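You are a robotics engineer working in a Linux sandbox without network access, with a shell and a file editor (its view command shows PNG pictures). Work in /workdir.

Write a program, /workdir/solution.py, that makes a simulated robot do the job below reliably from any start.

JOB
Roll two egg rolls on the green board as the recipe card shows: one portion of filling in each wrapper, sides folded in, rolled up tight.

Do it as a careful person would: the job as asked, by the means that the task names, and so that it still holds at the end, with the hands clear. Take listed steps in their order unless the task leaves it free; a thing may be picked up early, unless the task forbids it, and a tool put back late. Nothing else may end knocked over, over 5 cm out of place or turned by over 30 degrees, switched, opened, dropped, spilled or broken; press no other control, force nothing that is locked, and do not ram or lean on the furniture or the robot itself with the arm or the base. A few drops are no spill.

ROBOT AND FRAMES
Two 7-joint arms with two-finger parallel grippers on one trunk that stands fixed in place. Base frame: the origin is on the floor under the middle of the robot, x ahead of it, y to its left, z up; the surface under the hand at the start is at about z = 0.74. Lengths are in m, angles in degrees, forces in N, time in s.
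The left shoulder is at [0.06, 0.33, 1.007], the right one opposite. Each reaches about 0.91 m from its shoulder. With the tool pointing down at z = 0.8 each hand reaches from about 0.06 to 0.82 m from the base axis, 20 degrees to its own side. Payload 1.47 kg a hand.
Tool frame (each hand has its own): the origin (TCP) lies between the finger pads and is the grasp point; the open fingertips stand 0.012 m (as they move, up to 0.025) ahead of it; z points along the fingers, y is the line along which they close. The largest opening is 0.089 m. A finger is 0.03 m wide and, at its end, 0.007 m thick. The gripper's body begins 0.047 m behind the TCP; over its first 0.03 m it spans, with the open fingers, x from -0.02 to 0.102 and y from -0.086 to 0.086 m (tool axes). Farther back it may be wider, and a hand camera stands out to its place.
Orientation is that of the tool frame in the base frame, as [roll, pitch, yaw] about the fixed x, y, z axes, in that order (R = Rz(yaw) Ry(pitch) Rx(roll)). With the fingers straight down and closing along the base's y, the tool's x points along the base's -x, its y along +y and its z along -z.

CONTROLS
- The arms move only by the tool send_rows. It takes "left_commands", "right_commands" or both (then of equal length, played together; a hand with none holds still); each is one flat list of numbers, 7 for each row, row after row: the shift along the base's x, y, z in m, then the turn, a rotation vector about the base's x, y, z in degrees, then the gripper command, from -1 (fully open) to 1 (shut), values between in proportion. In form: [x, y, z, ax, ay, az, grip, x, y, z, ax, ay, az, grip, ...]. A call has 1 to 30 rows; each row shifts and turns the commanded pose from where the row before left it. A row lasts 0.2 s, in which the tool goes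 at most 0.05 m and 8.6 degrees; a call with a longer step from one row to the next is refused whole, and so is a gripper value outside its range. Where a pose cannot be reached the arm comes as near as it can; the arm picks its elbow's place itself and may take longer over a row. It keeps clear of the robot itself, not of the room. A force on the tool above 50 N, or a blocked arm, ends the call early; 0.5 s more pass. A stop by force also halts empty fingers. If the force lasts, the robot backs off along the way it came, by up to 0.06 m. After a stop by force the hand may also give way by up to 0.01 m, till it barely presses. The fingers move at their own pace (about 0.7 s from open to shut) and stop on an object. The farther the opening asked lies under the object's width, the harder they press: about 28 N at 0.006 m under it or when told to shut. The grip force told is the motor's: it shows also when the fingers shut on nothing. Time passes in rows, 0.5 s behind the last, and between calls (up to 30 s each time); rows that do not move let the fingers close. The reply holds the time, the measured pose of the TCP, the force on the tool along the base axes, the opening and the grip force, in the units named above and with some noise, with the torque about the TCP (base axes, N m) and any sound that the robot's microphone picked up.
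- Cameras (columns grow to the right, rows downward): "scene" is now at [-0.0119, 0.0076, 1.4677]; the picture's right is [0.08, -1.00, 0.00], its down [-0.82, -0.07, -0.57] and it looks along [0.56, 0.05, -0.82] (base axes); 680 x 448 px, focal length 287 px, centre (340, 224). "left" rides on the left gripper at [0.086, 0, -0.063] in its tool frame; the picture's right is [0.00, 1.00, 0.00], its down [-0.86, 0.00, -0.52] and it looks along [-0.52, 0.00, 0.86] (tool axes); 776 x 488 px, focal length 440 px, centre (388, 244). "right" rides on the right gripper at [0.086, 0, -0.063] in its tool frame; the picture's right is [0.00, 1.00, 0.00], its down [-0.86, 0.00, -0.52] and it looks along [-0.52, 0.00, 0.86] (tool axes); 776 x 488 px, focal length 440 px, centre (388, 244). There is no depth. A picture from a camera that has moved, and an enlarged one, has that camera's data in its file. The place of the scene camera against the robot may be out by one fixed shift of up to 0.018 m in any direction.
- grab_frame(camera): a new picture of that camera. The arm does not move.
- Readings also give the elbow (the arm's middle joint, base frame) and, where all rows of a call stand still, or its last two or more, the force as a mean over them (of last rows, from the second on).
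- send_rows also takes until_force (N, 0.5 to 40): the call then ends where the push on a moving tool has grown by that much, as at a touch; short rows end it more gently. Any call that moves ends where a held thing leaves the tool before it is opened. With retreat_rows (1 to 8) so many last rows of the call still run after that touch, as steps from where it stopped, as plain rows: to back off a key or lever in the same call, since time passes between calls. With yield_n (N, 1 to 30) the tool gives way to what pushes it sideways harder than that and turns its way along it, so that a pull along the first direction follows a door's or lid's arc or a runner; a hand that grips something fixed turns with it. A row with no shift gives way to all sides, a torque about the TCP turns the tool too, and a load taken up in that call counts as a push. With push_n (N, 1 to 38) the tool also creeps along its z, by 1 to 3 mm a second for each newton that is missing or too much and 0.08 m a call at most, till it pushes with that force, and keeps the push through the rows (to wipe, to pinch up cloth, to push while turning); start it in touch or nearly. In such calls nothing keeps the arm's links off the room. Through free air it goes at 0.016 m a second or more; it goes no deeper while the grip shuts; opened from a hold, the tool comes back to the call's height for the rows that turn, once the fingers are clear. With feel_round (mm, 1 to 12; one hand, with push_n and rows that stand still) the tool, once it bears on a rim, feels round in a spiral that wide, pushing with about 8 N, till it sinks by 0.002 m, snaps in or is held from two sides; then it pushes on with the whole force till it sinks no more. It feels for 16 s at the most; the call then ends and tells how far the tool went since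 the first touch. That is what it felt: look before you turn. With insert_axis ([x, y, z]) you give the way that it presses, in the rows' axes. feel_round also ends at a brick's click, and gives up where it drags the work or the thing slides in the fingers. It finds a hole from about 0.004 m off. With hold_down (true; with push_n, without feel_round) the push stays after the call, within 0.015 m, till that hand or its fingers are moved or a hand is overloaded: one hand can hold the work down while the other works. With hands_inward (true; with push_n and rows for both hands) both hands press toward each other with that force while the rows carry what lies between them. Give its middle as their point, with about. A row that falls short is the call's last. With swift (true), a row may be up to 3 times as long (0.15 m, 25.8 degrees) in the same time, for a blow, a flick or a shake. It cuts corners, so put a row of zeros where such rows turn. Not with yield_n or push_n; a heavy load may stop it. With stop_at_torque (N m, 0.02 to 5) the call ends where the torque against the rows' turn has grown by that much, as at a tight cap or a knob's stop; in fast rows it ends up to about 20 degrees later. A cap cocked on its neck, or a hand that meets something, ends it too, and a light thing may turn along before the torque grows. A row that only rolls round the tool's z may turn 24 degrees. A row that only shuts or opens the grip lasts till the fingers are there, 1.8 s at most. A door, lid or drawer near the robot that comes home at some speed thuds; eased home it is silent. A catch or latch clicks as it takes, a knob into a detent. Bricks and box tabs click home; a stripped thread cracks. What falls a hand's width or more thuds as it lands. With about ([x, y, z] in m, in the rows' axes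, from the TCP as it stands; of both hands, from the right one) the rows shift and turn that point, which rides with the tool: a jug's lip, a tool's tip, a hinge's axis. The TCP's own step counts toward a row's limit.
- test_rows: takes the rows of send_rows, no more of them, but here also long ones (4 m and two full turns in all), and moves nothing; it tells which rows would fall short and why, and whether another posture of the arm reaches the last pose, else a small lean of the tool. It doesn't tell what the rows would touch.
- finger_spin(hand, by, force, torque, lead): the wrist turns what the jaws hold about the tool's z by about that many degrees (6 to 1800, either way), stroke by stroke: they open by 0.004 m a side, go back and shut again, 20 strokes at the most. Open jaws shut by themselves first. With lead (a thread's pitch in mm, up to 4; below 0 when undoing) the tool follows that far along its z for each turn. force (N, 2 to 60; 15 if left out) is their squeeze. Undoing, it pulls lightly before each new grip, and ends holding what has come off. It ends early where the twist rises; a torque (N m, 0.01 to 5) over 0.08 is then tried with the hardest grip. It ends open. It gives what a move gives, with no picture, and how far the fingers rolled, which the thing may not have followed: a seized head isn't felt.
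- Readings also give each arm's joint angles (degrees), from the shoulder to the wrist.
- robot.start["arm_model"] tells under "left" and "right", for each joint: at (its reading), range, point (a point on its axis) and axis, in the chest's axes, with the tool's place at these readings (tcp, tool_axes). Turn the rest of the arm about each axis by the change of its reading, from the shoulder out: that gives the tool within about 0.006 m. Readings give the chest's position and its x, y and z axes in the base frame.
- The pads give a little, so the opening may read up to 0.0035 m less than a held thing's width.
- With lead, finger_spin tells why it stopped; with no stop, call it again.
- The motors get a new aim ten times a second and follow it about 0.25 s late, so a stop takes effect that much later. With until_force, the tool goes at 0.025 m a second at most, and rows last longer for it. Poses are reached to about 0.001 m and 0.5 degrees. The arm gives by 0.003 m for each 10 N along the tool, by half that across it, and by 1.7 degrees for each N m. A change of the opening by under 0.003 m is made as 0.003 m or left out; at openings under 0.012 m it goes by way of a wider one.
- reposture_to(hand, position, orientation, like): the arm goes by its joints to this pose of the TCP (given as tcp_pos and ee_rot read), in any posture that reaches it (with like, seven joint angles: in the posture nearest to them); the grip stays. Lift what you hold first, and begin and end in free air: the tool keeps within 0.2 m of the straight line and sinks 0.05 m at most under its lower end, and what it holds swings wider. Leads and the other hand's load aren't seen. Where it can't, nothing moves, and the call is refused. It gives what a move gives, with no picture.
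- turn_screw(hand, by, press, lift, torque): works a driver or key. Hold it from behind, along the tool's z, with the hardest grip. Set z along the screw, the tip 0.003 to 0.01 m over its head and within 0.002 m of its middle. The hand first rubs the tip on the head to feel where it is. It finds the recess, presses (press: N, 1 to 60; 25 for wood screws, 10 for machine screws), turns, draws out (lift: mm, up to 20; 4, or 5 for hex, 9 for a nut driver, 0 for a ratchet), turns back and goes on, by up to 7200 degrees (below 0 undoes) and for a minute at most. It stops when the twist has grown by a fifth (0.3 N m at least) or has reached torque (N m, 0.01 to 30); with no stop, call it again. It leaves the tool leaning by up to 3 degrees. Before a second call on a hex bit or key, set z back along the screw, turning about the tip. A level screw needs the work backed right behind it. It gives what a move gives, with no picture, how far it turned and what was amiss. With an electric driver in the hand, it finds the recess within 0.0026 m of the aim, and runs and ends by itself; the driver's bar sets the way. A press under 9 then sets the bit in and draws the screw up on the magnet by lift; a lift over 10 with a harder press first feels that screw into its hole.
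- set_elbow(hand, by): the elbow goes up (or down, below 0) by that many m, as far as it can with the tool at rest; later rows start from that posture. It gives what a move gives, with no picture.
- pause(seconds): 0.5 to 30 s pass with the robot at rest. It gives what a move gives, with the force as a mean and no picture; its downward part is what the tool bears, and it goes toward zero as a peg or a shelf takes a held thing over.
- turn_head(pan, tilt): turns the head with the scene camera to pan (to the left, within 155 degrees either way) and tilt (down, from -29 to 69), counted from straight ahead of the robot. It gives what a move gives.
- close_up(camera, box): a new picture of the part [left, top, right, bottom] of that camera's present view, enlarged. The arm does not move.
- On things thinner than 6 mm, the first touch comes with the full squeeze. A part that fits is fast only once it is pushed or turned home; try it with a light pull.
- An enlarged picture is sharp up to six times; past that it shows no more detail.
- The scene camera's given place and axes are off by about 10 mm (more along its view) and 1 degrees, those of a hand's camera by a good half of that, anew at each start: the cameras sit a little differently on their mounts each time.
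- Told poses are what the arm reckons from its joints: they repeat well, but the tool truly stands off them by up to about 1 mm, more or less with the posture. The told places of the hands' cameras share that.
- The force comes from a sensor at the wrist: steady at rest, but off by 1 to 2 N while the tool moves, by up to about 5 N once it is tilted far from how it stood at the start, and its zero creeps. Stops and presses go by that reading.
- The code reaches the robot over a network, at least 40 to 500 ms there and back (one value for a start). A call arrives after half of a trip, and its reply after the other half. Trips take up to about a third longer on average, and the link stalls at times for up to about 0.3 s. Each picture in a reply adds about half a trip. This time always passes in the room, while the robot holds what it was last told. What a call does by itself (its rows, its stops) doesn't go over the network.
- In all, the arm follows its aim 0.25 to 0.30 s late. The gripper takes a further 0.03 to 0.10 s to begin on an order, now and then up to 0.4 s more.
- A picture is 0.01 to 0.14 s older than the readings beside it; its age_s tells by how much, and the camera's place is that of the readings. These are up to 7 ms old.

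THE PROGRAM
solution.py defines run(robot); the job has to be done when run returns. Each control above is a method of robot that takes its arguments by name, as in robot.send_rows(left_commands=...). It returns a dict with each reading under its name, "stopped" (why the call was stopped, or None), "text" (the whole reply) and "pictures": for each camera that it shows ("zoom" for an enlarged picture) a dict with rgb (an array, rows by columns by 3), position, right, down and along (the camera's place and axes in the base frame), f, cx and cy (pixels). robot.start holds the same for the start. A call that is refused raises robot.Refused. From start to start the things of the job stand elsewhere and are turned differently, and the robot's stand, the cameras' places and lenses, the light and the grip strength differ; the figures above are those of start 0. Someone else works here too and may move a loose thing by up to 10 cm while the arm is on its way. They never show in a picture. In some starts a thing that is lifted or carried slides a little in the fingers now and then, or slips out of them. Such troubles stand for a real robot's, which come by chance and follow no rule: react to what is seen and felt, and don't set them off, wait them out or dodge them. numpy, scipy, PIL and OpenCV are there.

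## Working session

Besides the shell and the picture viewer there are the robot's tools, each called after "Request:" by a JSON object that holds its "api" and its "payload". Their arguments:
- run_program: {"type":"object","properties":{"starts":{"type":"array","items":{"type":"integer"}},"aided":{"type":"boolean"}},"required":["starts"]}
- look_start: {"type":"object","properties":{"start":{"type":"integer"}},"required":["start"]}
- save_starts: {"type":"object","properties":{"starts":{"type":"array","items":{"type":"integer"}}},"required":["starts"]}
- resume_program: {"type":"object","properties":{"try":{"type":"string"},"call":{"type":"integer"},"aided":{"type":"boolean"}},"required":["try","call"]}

Start 0 reads:
time: 0.0
left_tcp_pos: [0.4931, 0.205, 0.9958]
left_ee_rot: [180.0, 0.0, -179.9]
left_contact_force: [0.0, 0.0, 0.0]
left_torque: [0.0, 0.0, 0.0]
left_width: 0.0888
left_grasp_force: 0.0
left_joint angles: [104.6, -30.0, -75.4, 115.6, -30.0, 74.8, -140.0]
left_elbow: [0.1432, 0.448, 1.267]
right_tcp_pos: [0.4096, -0.2151, 1.0352]
right_ee_rot: [-180.0, 0.1, -180.0]
right_contact_force: [0.0, 0.0, 0.0]
right_torque: [0.0, 0.0, 0.0]
right_width: 0.0888
right_grasp_force: 0.1
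right_joint angles: [79.0, -35.4, -47.1, 125.8, -25.5, 80.9, -138.0]
right_elbow: [0.071, -0.475, 1.267]
chest position: [0.0001, 0.0001, 1.0072]
chest axes: [[1.0, 0.0004, 0.0], [-0.0004, 1.0, 0.0], [0.0, 0.0, 1.0]]
head pan, tilt: [4.8, 55.5]
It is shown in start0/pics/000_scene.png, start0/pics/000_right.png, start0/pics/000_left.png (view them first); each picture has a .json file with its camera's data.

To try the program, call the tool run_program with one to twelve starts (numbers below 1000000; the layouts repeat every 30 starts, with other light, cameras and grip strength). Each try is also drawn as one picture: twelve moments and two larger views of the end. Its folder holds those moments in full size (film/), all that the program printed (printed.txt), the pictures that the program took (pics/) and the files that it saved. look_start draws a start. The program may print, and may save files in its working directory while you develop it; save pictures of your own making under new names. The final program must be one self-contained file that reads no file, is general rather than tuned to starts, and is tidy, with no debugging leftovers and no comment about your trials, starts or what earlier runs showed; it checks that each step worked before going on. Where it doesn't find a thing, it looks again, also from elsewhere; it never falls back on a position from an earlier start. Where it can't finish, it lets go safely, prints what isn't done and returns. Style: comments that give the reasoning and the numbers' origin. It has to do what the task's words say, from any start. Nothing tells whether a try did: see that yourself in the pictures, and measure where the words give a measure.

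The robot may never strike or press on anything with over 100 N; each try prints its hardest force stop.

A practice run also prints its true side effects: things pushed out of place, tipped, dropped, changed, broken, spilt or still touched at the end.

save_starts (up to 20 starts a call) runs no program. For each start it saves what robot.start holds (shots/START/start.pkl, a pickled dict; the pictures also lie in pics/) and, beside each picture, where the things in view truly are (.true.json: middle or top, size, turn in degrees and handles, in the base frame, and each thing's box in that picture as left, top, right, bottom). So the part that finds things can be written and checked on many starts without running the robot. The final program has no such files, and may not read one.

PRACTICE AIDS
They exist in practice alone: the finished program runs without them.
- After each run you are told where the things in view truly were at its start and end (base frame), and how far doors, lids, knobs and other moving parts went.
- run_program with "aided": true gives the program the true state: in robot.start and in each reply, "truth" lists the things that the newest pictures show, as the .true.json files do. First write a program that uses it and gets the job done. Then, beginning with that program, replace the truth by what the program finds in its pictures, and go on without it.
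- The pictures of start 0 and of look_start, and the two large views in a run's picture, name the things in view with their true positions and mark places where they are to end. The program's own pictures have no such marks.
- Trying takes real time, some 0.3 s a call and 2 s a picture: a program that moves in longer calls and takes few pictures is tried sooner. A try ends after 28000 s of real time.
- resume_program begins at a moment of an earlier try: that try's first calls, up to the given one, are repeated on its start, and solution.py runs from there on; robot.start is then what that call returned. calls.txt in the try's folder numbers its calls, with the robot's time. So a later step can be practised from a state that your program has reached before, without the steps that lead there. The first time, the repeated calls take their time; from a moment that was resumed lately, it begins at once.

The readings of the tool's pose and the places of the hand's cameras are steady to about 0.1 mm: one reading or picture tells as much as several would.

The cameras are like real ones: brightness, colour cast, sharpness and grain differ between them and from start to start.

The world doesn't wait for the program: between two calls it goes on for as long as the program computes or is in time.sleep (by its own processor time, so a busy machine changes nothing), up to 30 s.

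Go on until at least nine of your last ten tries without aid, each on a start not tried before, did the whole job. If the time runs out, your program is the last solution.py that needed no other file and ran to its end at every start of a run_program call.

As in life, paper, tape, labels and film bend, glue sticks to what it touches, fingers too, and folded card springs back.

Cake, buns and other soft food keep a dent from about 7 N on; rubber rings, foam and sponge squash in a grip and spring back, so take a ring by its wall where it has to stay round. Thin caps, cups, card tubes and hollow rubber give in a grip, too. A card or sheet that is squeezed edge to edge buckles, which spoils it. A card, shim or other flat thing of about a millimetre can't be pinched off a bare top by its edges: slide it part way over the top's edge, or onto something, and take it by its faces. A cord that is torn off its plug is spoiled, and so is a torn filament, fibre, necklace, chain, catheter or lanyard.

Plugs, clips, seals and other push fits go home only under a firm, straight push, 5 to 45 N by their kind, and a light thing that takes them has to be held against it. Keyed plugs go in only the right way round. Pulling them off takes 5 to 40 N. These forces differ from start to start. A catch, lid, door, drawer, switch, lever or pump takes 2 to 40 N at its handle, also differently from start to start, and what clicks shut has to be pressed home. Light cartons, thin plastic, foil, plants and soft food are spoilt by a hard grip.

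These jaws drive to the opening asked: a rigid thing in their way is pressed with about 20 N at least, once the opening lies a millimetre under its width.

```bash
cd /workdir; ls -laR . | head -50; cat start0/pics/*.json; nproc; free -g; python3 -c "import cv2, scipy, numpy; print(cv2.__version__, scipy.__version__, numpy.__version__)"
```

```text
.:
total 16
drwxr-xr-x  4 agent agent 4096 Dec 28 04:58 .
drwxr-xr-x 22 root  root  4096 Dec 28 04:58 ..
drwxr-xr-x  2 agent agent 4096 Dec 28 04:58 pics
drwxr-xr-x  3 agent agent 4096 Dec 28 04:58 start0

./pics:
total 8
drwxr-xr-x 2 agent agent 4096 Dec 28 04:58 .
drwxr-xr-x 4 agent agent 4096 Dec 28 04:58 ..

./start0:
total 12
drwxr-xr-x 3 agent agent 4096 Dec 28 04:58 .
drwxr-xr-x 4 agent agent 4096 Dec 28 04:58 ..
drwxr-xr-x 2 agent agent 4096 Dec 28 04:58 pics

./start0/pics:
total 1296
drwxr-xr-x 2 agent agent   4096 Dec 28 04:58 .
drwxr-xr-x 3 agent agent   4096 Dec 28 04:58 ..
-rw-r--r-- 1 agent agent    196 Jan  1  1970 000_left.json
-rw-r--r-- 1 agent agent 372613 Jan  1  1970 000_left.png
-rw-r--r-- 1 agent agent    195 Jan  1  1970 000_right.json
-rw-r--r-- 1 agent agent 490855 Jan  1  1970 000_right.png
-rw-r--r-- 1 agent agent    196 Jan  1  1970 000_scene.json
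-rw-r--r-- 1 agent agent 438814 Jan  1  1970 000_scene.png
{"position": [0.4067, 0.2041, 1.0591], "right": [-0.0016, 1.0, -0.0004], "down": [0.8559, 0.0016, 0.5172], "along": [0.5172, 0.0005, -0.8559], "f": 440.3, "cx": 388.0, "cy": 244.0, "age_s": 0.032}{"position": [0.3232, -0.2164, 1.097], "right": [-0.0016, 1.0, -0.0001], "down": [0.8554, 0.0013, 0.5181], "along": [0.5181, 0.0008, -0.8554], "f": 440.3, "cx": 388.0, "cy": 244.0, "age_s": 0.04}{"position": [-0.0119, 0.0076, 1.4677], "right": [0.0847, -0.9964, 0.0], "down": [-0.8208, -0.0697, -0.567], "along": [0.565, 0.048, -0.8237], "f": 287.1, "cx": 340.0, "cy": 224.0, "age_s": 0.045}2
               total        used        free      shared  buff/cache   available
Mem:               3           0           3           0           0           3
Swap:              0           0           0
4.12.0 1.16.1 2.3.5
```

View /workdir/start0/pics/000_scene.png

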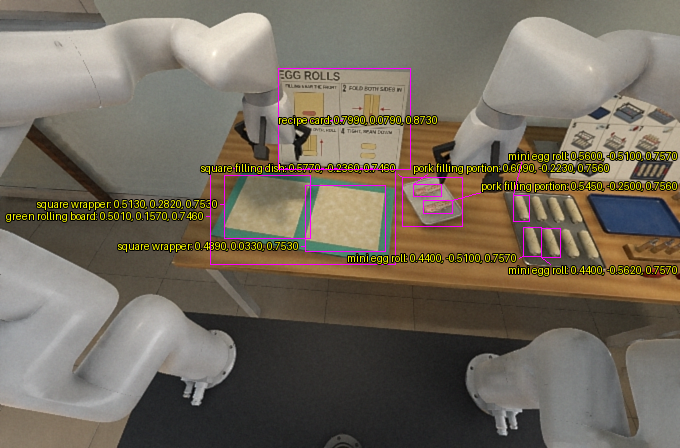

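View /workdir/start0/pics/000_right.png

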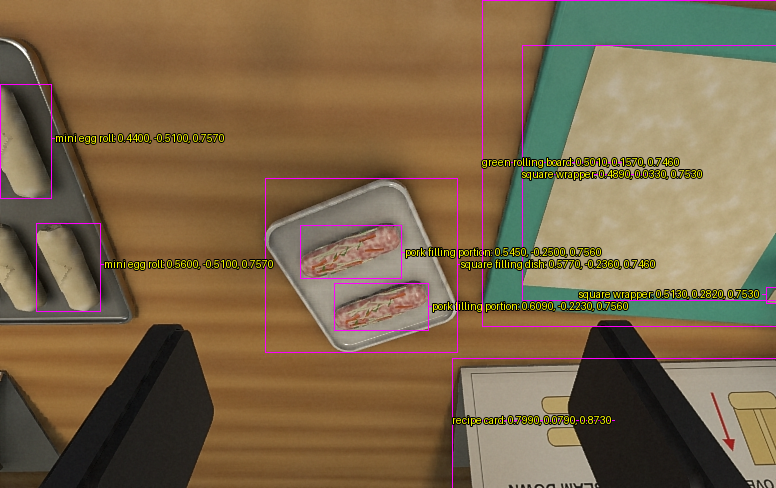

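View /workdir/start0/pics/000_left.png

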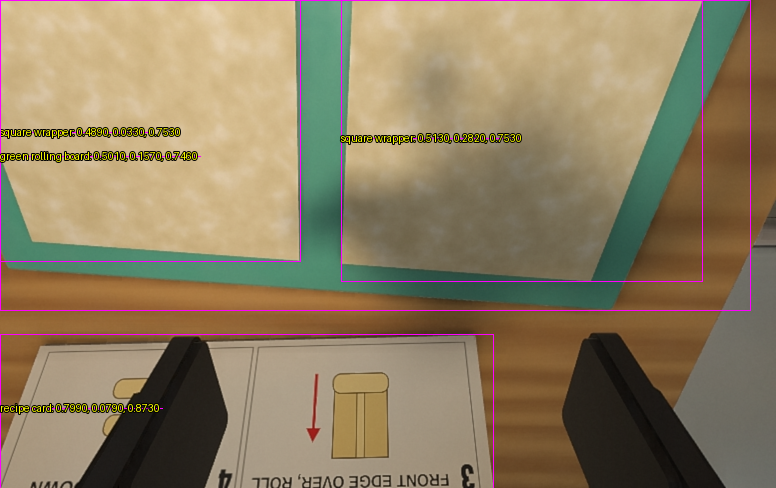

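Request:
{"api": "save_starts", "payload": {"starts": [0,1,2,3,4,5,6,7,8,9,10,11,12,13,14]}}

```text
shots/0: start.pkl, pics/000_scene.true.json, pics/000_right.true.json, pics/000_left.true.json
shots/1: start.pkl, pics/000_scene.true.json, pics/000_right.true.json, pics/000_left.true.json
shots/2: start.pkl, pics/000_scene.true.json, pics/000_right.true.json, pics/000_left.true.json
shots/3: start.pkl, pics/000_scene.true.json, pics/000_right.true.json, pics/000_left.true.json
shots/4: start.pkl, pics/000_scene.true.json, pics/000_right.true.json, pics/000_left.true.json
shots/5: start.pkl, pics/000_scene.true.json, pics/000_right.true.json, pics/000_left.true.json
shots/6: start.pkl, pics/000_scene.true.json, pics/000_right.true.json, pics/000_left.true.json
shots/7: start.pkl, pics/000_scene.true.json, pics/000_right.true.json, pics/000_left.true.json
shots/8: start.pkl, pics/000_scene.true.json, pics/000_right.true.json, pics/000_left.true.json
shots/9: start.pkl, pics/000_scene.true.json, pics/000_right.true.json, pics/000_left.true.json
shots/10: start.pkl, pics/000_scene.true.json, pics/000_right.true.json, pics/000_left.true.json
shots/11: start.pkl, pics/000_scene.true.json, pics/000_right.true.json, pics/000_left.true.json
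shots/12: start.pkl, pics/000_scene.true.json, pics/000_right.true.json, pics/000_left.true.json
shots/13: start.pkl, pics/000_scene.true.json, pics/000_right.true.json, pics/000_left.true.json
shots/14: start.pkl, pics/000_scene.true.json, pics/000_right.true.json, pics/000_left.true.json
```

```bash
cd /workdir; cat > solution.py <<'EOF'
import numpy as np
def run(robot):
    print({k:(v if k!='pictures' else list(v)) for k,v in robot.start.items()})
    r=robot.send_rows(left_commands=[-0.03,0.04,0.02,0,0,0,-1]*5)
    print(r['text'])
    print(r.keys(), r['pictures'].keys())
    r=robot.close_up(camera='scene',box=[260,50,430,180])
    print(r['text'])
    r=robot.close_up(camera='scene',box=[480,170,640,290])
    r=robot.close_up(camera='scene',box=[200,150,480,280])
EOF
```

```text
(no output)
```

Request:
{"api": "run_program", "payload": {"starts": [0], "aided": true}}

```text
start 0: the program crashed; ended at 0 s after 1 calls; force stops 0; side effects: none; picture: runs/002_start0/film.png
truly, at the start (base frame, m): square wrapper middle [0.513, 0.282, 0.753], its own corners [[0.416, 0.399, 0.753], [0.396, 0.185, 0.753], [0.61, 0.165, 0.753], [0.63, 0.379, 0.753]], 100% lying open; square wrapper middle [0.489, 0.033, 0.753], its own corners [[0.392, 0.15, 0.753], [0.372, -0.064, 0.753], [0.586, -0.084, 0.753], [0.606, 0.13, 0.753]], 100% lying open; pork filling portion middle [0.545, -0.25, 0.756], turned -67.0 degrees; pork filling portion middle [0.609, -0.223, 0.756], turned -67.0 degrees; green rolling board middle [0.501, 0.157, 0.746], turned -95.0 degrees; square filling dish middle [0.577, -0.236, 0.746], turned -67.0 degrees; recipe card middle [0.799, 0.079, 0.873], turned -89.0 degrees; mini egg roll middle [0.44, -0.51, 0.757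], turned 0.0 degrees; mini egg roll middle [0.56, -0.51, 0.757], turned 0.0 degrees; mini egg roll middle [0.44, -0.562, 0.757], turned 0.0 degrees
truly, at the end (base frame, m): square wrapper middle [0.513, 0.282, 0.753], its own corners [[0.416, 0.399, 0.753], [0.396, 0.185, 0.753], [0.61, 0.165, 0.753], [0.63, 0.379, 0.753]], 100% lying open; square wrapper middle [0.489, 0.033, 0.753], its own corners [[0.392, 0.15, 0.753], [0.372, -0.064, 0.753], [0.586, -0.084, 0.753], [0.606, 0.13, 0.753]], 100% lying open; pork filling portion middle [0.545, -0.25, 0.756], turned -67.0 degrees; pork filling portion middle [0.609, -0.223, 0.756], turned -67.0 degrees; green rolling board middle [0.501, 0.157, 0.746], turned -95.0 degrees; square filling dish middle [0.577, -0.236, 0.746], turned -67.0 degrees; recipe card middle [0.799, 0.079, 0.873], turned -89.0 degrees; mini egg roll middle [0.44, -0.51, 0.757], turned 0.0 degrees; mini egg roll middle [0.56, -0.51, 0.757], turned 0.0 degrees; mini egg roll middle [0.44, -0.562, 0.757], turned 0.0 degrees
': 0.0, 'tilt': 0, 'foot_top_z': [0.744, 0.77]}, {'name': 'mini egg roll', 'centre': [0.56, -0.51, 0.757], 'size': [0.088, 0.026, 0.026], 'yaw': 0.0, 'tilt': 0, 'foot_top_z': [0.744, 0.77]}, {'name': 'mini egg roll', 'centre': [0.44, -0.562, 0.757], 'size': [0.088, 0.026, 0.026], 'yaw': 0.0, 'tilt': 0, 'foot_top_z': [0.744, 0.77]}], 'pictures': ['scene', 'right', 'left'], 'arm_model': {'left': {'at': [104.64, -29.96, -75.38, 115.65, -30.03, 74.81, -139.98], 'range': [[-175.0, 175.0], [-116.0, 118.0], [-175.0, 175.0], [-3.0, 181.0], [-175.0, 175.0], [-95.0, 178.0], [-175.0, 175.0]], 'point': [[0.06, 0.33, 0.0], [0.06, 0.33, 0.0], [0.097, 0.4716, 0.2538], [0.1432, 0.4476, 0.2605], [0.4349, 0.2536, 0.2357], [0.4349, 0.2536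, 0.2357], [0.4932, 0.2047, 0.1388]], 'axis': [[0.0, 0.0, -1.0], [0.9675, -0.2527, 0.0], [-0.1262, -0.4832, -0.8664], [0.4561, 0.7473, -0.4833], [-0.7395, 0.6203, 0.2614], [0.6426, 0.7662, -0.0002], [-0.0004, 0.0006, 1.0]], 'slides': [False, False, False, False, False, False, False], 'tcp': [0.4932, 0.2046, -0.011], 'tool_axes': [[-1.0, -0.0006, -0.0004], [-0.0006, 1.0, -0.0006], [0.0004, -0.0006, -1.0]]}, 'right': {'at': [79.01, -35.35, -47.13, 125.78, -25.5, 80.89, -138.02], 'range': [[-175.0, 175.0], [-116.0, 118.0], [-175.0, 175.0], [-3.0, 181.0], [-175.0, 175.0], [-95.0, 178.0], [-175.0, 175.0]], 'point': [[0.06, -0.33, 0.0], [0.06, -0.33, 0.0], [0.0277, -0.4964, 0.239], [0.071, -0.4752, 0.2596], [0.3529, -0.2663, 0.2748], [0.3529, -0.2663, 0.2748], [0.4095, -0.2155, 0.1778]], 'axis': [[0.0, 0.0, 1.0], [-0.9816, 0.1907, 0.0], [-0.1104, -0.568, 0.8156], [-0.5538, 0.7165, 0.4241], [0.734, 0.6606, -0.1576], [-0.6691, 0.7432, -0.0011], [0.0013, -0.0004, -1.0]], 'slides': [False, False, False, False, False, False, False], 'tcp': [0.4097, -0.2155, 0.028], 'tool_axes': [[-1.0, -0.0004, -0.0013], [-0.0004, 1.0, -0.0004], [0.0013, -0.0004, -1.0]]}}}
Traceback (most recent call last):
  File "solution.py", line 4, in run
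    r=robot.send_rows(left_commands=[-0.03,0.04,0.02,0,0,0,-1]*5)
Refused: row 1 steps farther than a row can; nothing moved
```

```bash
cd /workdir; cat runs/002_start0/printed.txt | head -c 5000; echo; cat shots/0/pics/000_scene.true.json; cat > solution.py <<'EOF'
import numpy as np
def run(robot):
    r=robot.send_rows(left_commands=[-0.03,0.03,0.01,0,0,0,-1]*6)
    print(r['text'])
    print(r.keys(), r['pictures'].keys())
    r=robot.close_up(camera='scene',box=[260,50,430,180])
    print(r['text'])
    r=robot.close_up(camera='scene',box=[480,170,640,290])
    r=robot.close_up(camera='scene',box=[200,150,480,280])
EOF
python3 - <<'EOF'
from PIL import Image
import glob
ims=[Image.open(f'/workdir/shots/{i}/pics/000_scene.png') for i in range(15)]
W,H=ims[0].size
for k in range(2):
    M=Image.new('RGB',(W*3,H*3))
    for j,im in enumerate(ims[k*9:k*9+9]): M.paste(im,((j%3)*W,(j//3)*H))
    M.save(f'/tmp/m{k}.png')
EOF
```

```text
{'stopped': None, 'text': 'time: 0.0\nleft_tcp_pos: [0.4931, 0.205, 0.9958]\nleft_ee_rot: [180.0, 0.0, -179.9]\nleft_contact_force: [0.0, 0.0, 0.0]\nleft_torque: [0.0, 0.0, 0.0]\nleft_width: 0.0888\nleft_grasp_force: 0.0\nleft_joint angles: [104.6, -30.0, -75.4, 115.6, -30.0, 74.8, -140.0]\nleft_elbow: [0.1432, 0.448, 1.267]\nright_tcp_pos: [0.4096, -0.2151, 1.0352]\nright_ee_rot: [-180.0, 0.1, -180.0]\nright_contact_force: [0.0, 0.0, 0.0]\nright_torque: [0.0, 0.0, 0.0]\nright_width: 0.0888\nright_grasp_force: 0.1\nright_joint angles: [79.0, -35.4, -47.1, 125.8, -25.5, 80.9, -138.0]\nright_elbow: [0.071, -0.475, 1.267]\nchest position: [0.0001, 0.0001, 1.0072]\nchest axes: [[1.0, 0.0004, 0.0], [-0.0004, 1.0, 0.0], [0.0, 0.0, 1.0]]\nhead pan, tilt: [4.8, 55.5]', 'time': 0.0, 'left_tcp_pos': [0.4931, 0.205, 0.9958], 'left_ee_rot': [180.0,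 0.0, -179.9], 'left_contact_force': [0.0, 0.0, 0.0], 'left_torque': [0.0, 0.0, 0.0], 'left_width': 0.0888, 'left_grasp_force': 0.0, 'left_joint angles': [104.6, -30.0, -75.4, 115.6, -30.0, 74.8, -140.0], 'left_elbow': [0.1432, 0.448, 1.267], 'right_tcp_pos': [0.4096, -0.2151, 1.0352], 'right_ee_rot': [-180.0, 0.1, -180.0], 'right_contact_force': [0.0, 0.0, 0.0], 'right_torque': [0.0, 0.0, 0.0], 'right_width': 0.0888, 'right_grasp_force': 0.1, 'right_joint angles': [79.0, -35.4, -47.1, 125.8, -25.5, 80.9, -138.0], 'right_elbow': [0.071, -0.475, 1.267], 'chest position': [0.0001, 0.0001, 1.0072], 'chest axes': [[1.0, 0.0004, 0.0], [-0.0004, 1.0, 0.0], [0.0, 0.0, 1.0]], 'head pan, tilt': [4.8, 55.5], 'truth': [{'name': 'square wrapper', 'centre': [0.513, 0.282, 0.753], 'corners': [[0.396, 0.185, 0.753], [0.61, 0.165, 0.753], [0.63, 0.379, 0.753], [0.416, 0.399, 0.753]], 'top_z': 0.753, 'own_corners': [[0.416, 0.399, 0.753], [0.396, 0.185, 0.753], [0.61, 0.165, 0.753], [0.63, 0.379, 0.753]], 'lies_open': 1.0}, {'name': 'square wrapper', 'centre': [0.489, 0.033, 0.753], 'corners': [[0.372, -0.064, 0.753], [0.586, -0.084, 0.753], [0.606, 0.13, 0.753], [0.392, 0.15, 0.753]], 'top_z': 0.753, 'own_corners': [[0.392, 0.15, 0.753], [0.372, -0.064, 0.753], [0.586, -0.084, 0.753], [0.606, 0.13, 0.753]], 'lies_open': 1.0}, {'name': 'pork filling portion', 'centre': [0.545, -0.25, 0.756], 'size': [0.095, 0.029, 0.023], 'yaw': -67.0, 'tilt': 0, 'foot_top_z': [0.745, 0.768]}, {'name': 'pork filling portion', 'centre': [0.609, -0.223, 0.756], 'size': [0.095, 0.029, 0.023], 'yaw': -67.0, 'tilt': 0, 'foot_top_z': [0.745, 0.768]}, {'name': 'green rolling board', 'centre': [0.501, 0.157, 0.746], 'size': [0.53, 0.28, 0.012], 'yaw': -95.0, 'tilt': 0, 'foot_top_z': [0.74, 0.752]}, {'name': 'square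 filling dish', 'centre': [0.577, -0.236, 0.746], 'size': [0.14, 0.17, 0.012], 'yaw': -67.0, 'tilt': 0, 'foot_top_z': [0.74, 0.752]}, {'name': 'recipe card', 'centre': [0.799, 0.079, 0.873], 'size': [0.42, 0.193, 0.265], 'yaw': -89.0, 'tilt': 0, 'foot_top_z': [0.74, 1.005]}, {'name': 'mini egg roll', 'centre': [0.44, -0.51, 0.757], 'size': [0.088, 0.026, 0.026], 'yaw': 0.0, 'tilt': 0, 'foot_top_z': [0.744, 0.77]}, {'name': 'mini egg roll', 'centre': [0.56, -0.51, 0.757], 'size': [0.088, 0.026, 0.026], 'yaw': 0.0, 'tilt': 0, 'foot_top_z': [0.744, 0.77]}, {'name': 'mini egg roll', 'centre': [0.44, -0.562, 0.757], 'size': [0.088, 0.026, 0.026], 'yaw': 0.0, 'tilt': 0, 'foot_top_z': [0.744, 0.77]}], 'pictures': ['scene', 'right', 'left'], 'arm_model': {'left': {'at': [104.64, -29.96, -75.38, 115.65, -30.03, 74.81, -139.98], 'range': [[-175.0, 175.0], [-116.0, 118.0], [-175.0, 175.0], [-3.0, 181.0], [-175.0, 175.0], [-95.0, 178.0], [-175.0, 175.0]], 'point': [[0.06, 0.33, 0.0], [0.06, 0.33, 0.0], [0.097, 0.4716, 0.2538], [0.1432, 0.4476, 0.2605], [0.4349, 0.2536, 0.2357], [0.4349, 0.2536, 0.2357], [0.4932, 0.2047, 0.1388]], 'axis': [[0.0, 0.0, -1.0], [0.9675, -0.2527, 0.0], [-0.1262, -0.4832, -0.8664], [0.4561, 0.7473, -0.4833], [-0.7395, 0.6203, 0.2614], [0.6426, 0.7662, -0.0002], [-0.0004, 0.0006, 1.0]], 'slides': [False, False, False, False, False, False, False], 'tcp': [0.4932, 0.2046, -0.011], 'tool_axes': [[-1.0, -0.0006, -0.0004], [-0.0006, 1.0, -0.0006], [0.0004, -0.0006, -1.0]]}, 'right': {'at': [79.01, -35.35, -47.13, 125.78, -25.5, 80.89, -138.02], 'range': [[-175.0, 175.0], [-116.0, 118.0], [-175.0, 175.0], [-3.0, 181.0], [-175.0, 175.0], [-95.0, 178.0], [-175.0, 175.0]], 'point': [[0.06, -0.33, 0.0], [0.06, -0.33, 0.0], [0.0277, -0.4964, 0.239], [0.071, -0.4752, 0.2596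], [0.3529, -0.2663, 0.2748], [0.3529, -0.2663, 0.2748], [0.4095, -0.2155, 0.1778]], 'axis': [[0.0, 0.0, 1.0], [-0.9816, 0.1907, 0.0], [-0.1104, -0.568, 0.8156], [-0.5538, 0.7165, 0.4241], [0.734, 0.6606, -0.1576], [-0.6691, 0.7432, -0.0011], [0.0013, -0.0004, -1.0]], 'slides': [False, False, False, False, False, False, False], 'tcp': [0.4097, -0.2155, 0.028], 'tool_axes': [[-1.0, -0.0004, -0.0013], [-0.0004, 1.0, -0.0004], [0.0013, -0.0004, -1.0]]}}}
Traceback (most recent call last):
{"time_s": 0.0, "things": [{"name": "square wrapper", "centre": [0.513, 0.282, 0.753], "corners": [[0.396, 0.185, 0.753], [0.61, 0.165, 0.753], [0.63, 0.379, 0.753], [0.416, 0.399, 0.753]], "top_z": 0.753, "own_corners": [[0.416, 0.399, 0.753], [0.396, 0.185, 0.753], [0.61, 0.165, 0.753], [0.63, 0.379, 0.753]], "lies_open": 1.0, "box": [224, 175, 310, 238]}, {"name": "square wrapper", "centre": [0.489, 0.033, 0.753], "corners": [[0.372, -0.064, 0.753], [0.586, -0.084, 0.753], [0.606, 0.13, 0.753], [0.392, 0.15, 0.753]], "top_z": 0.753, "own_corners": [[0.392, 0.15, 0.753], [0.372, -0.064, 0.753], [0.586, -0.084, 0.753], [0.606, 0.13, 0.753]], "lies_open": 1.0, "box": [305, 185, 385, 251]}, {"name": "pork filling portion", "centre": [0.545, -0.25, 0.756], "size": [0.095, 0.029, 0.023], "yaw": -67.0, "tilt": 0, "foot_top_z": [0.745, 0.768], "box": [423, 200, 452, 213]}, {"name": "pork filling portion", "centre": [0.609, -0.223, 0.756], "size": [0.095, 0.029, 0.023], "yaw": -67.0, "tilt": 0, "foot_top_z": [0.745, 0.768], "box": [413, 184, 441, 196]}, {"name": "green rolling board", "centre": [0.501, 0.157, 0.746], "size": [0.53, 0.28, 0.012], "yaw": -95.0, "tilt": 0, "foot_top_z": [0.74, 0.752], "box": [210, 168, 395, 264]}, {"name": "square filling dish", "centre": [0.577, -0.236, 0.746], "size":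 [0.14, 0.17, 0.012], "yaw": -67.0, "tilt": 0, "foot_top_z": [0.74, 0.752], "box": [402, 177, 462, 226]}, {"name": "recipe card", "centre": [0.799, 0.079, 0.873], "size": [0.42, 0.193, 0.265], "yaw": -89.0, "tilt": 0, "foot_top_z": [0.74, 1.005], "box": [278, 68, 410, 169]}, {"name": "mini egg roll", "centre": [0.44, -0.51, 0.757], "size": [0.088, 0.026, 0.026], "yaw": 0.0, "tilt": 0, "foot_top_z": [0.744, 0.77], "box": [523, 227, 541, 256]}, {"name": "mini egg roll", "centre": [0.56, -0.51, 0.757], "size": [0.088, 0.026, 0.026], "yaw": 0.0, "tilt": 0, "foot_top_z": [0.744, 0.77], "box": [513, 195, 529, 221]}, {"name": "mini egg roll", "centre": [0.44, -0.562, 0.757], "size": [0.088, 0.026, 0.026], "yaw": 0.0, "tilt": 0, "foot_top_z": [0.744, 0.77], "box": [541, 228, 560, 257]}]}
```

Request:
{"api": "run_program", "payload": {"starts": [0], "aided": true}}

```text
start 0: the program ran to its end; ended at 2 s after 4 calls; force stops 0; side effects: none; picture: runs/003_start0/film.png
truly, at the start (base frame, m): square wrapper middle [0.513, 0.282, 0.753], its own corners [[0.416, 0.399, 0.753], [0.396, 0.185, 0.753], [0.61, 0.165, 0.753], [0.63, 0.379, 0.753]], 100% lying open; square wrapper middle [0.489, 0.033, 0.753], its own corners [[0.392, 0.15, 0.753], [0.372, -0.064, 0.753], [0.586, -0.084, 0.753], [0.606, 0.13, 0.753]], 100% lying open; pork filling portion middle [0.545, -0.25, 0.756], turned -67.0 degrees; pork filling portion middle [0.609, -0.223, 0.756], turned -67.0 degrees; green rolling board middle [0.501, 0.157, 0.746], turned -95.0 degrees; square filling dish middle [0.577, -0.236, 0.746], turned -67.0 degrees; recipe card middle [0.799, 0.079, 0.873], turned -89.0 degrees; mini egg roll middle [0.44, -0.51, 0.757], turned 0.0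 degrees; mini egg roll middle [0.56, -0.51, 0.757], turned 0.0 degrees; mini egg roll middle [0.44, -0.562, 0.757], turned 0.0 degrees
truly, at the end (base frame, m): square wrapper middle [0.513, 0.282, 0.753], its own corners [[0.416, 0.399, 0.753], [0.396, 0.185, 0.753], [0.61, 0.165, 0.753], [0.63, 0.379, 0.753]], 100% lying open; square wrapper middle [0.489, 0.033, 0.753], its own corners [[0.392, 0.15, 0.753], [0.372, -0.064, 0.753], [0.586, -0.084, 0.753], [0.606, 0.13, 0.753]], 100% lying open; pork filling portion middle [0.545, -0.25, 0.756], turned -67.0 degrees; pork filling portion middle [0.609, -0.223, 0.756], turned -67.0 degrees; square filling dish middle [0.577, -0.236, 0.746], turned -67.0 degrees; mini egg roll middle [0.44, -0.51, 0.757], turned 0.0 degrees; green rolling board middle [0.501, 0.157, 0.746], turned -95.0 degrees; mini egg roll middle [0.56, -0.51, 0.757], turned 0.0 degrees; mini egg roll middle [0.44, -0.562, 0.757], turned 0.0 degrees
time: 1.8
left_tcp_pos: [0.3129, 0.3841, 1.0558]
left_ee_rot: [-179.9, 0.4, -179.9]
left_contact_force: [-0.2, -0.3, 0.3]
left_torque: [0.03, -0.03, 0.0]
left_width: 0.0888
left_grasp_force: 0.1
left_joint angles: [60.2, -67.7, -37.5, 135.4, -35.6, 103.8, -145.9]
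left_elbow: [-0.039, 0.5672, 1.1569]
right_tcp_pos: [0.4097, -0.2153, 1.0352]
right_ee_rot: [-180.0, 0.1, -180.0]
right_contact_force: [-0.1, 0.3, -0.1]
right_torque: [-0.06, -0.03, 0.0]
right_width: 0.0888
right_grasp_force: 0.1
right_joint angles: [79.0, -35.3, -47.2, 125.7, -25.5, 80.9, -138.1]
right_elbow: [0.071, -0.475, 1.267]
left joints allow a turn about the tool's z of: [80.0, -360.0]
chest position: [0.0001, 0.0001, 1.0072]
chest axes: [[1.0, 0.0001, 0.0], [-0.0001, 1.0, 0.0], [0.0, 0.0, 1.0]]
head pan, tilt: [4.8, 55.5]
dict_keys(['stopped', 'text', 'time', 'left_tcp_pos', 'left_ee_rot', 'left_contact_force', 'left_torque', 'left_width', 'left_grasp_force', 'left_joint angles', 'left_elbow', 'right_tcp_pos', 'right_ee_rot', 'right_contact_force', 'right_torque', 'right_width', 'right_grasp_force', 'right_joint angles', 'right_elbow', "left joints allow a turn about the tool's z of", 'chest position', 'chest axes', 'head pan, tilt', 'truth', 'pictures']) dict_keys([])
3.45 times; it has an f, cx and cy of its own
```

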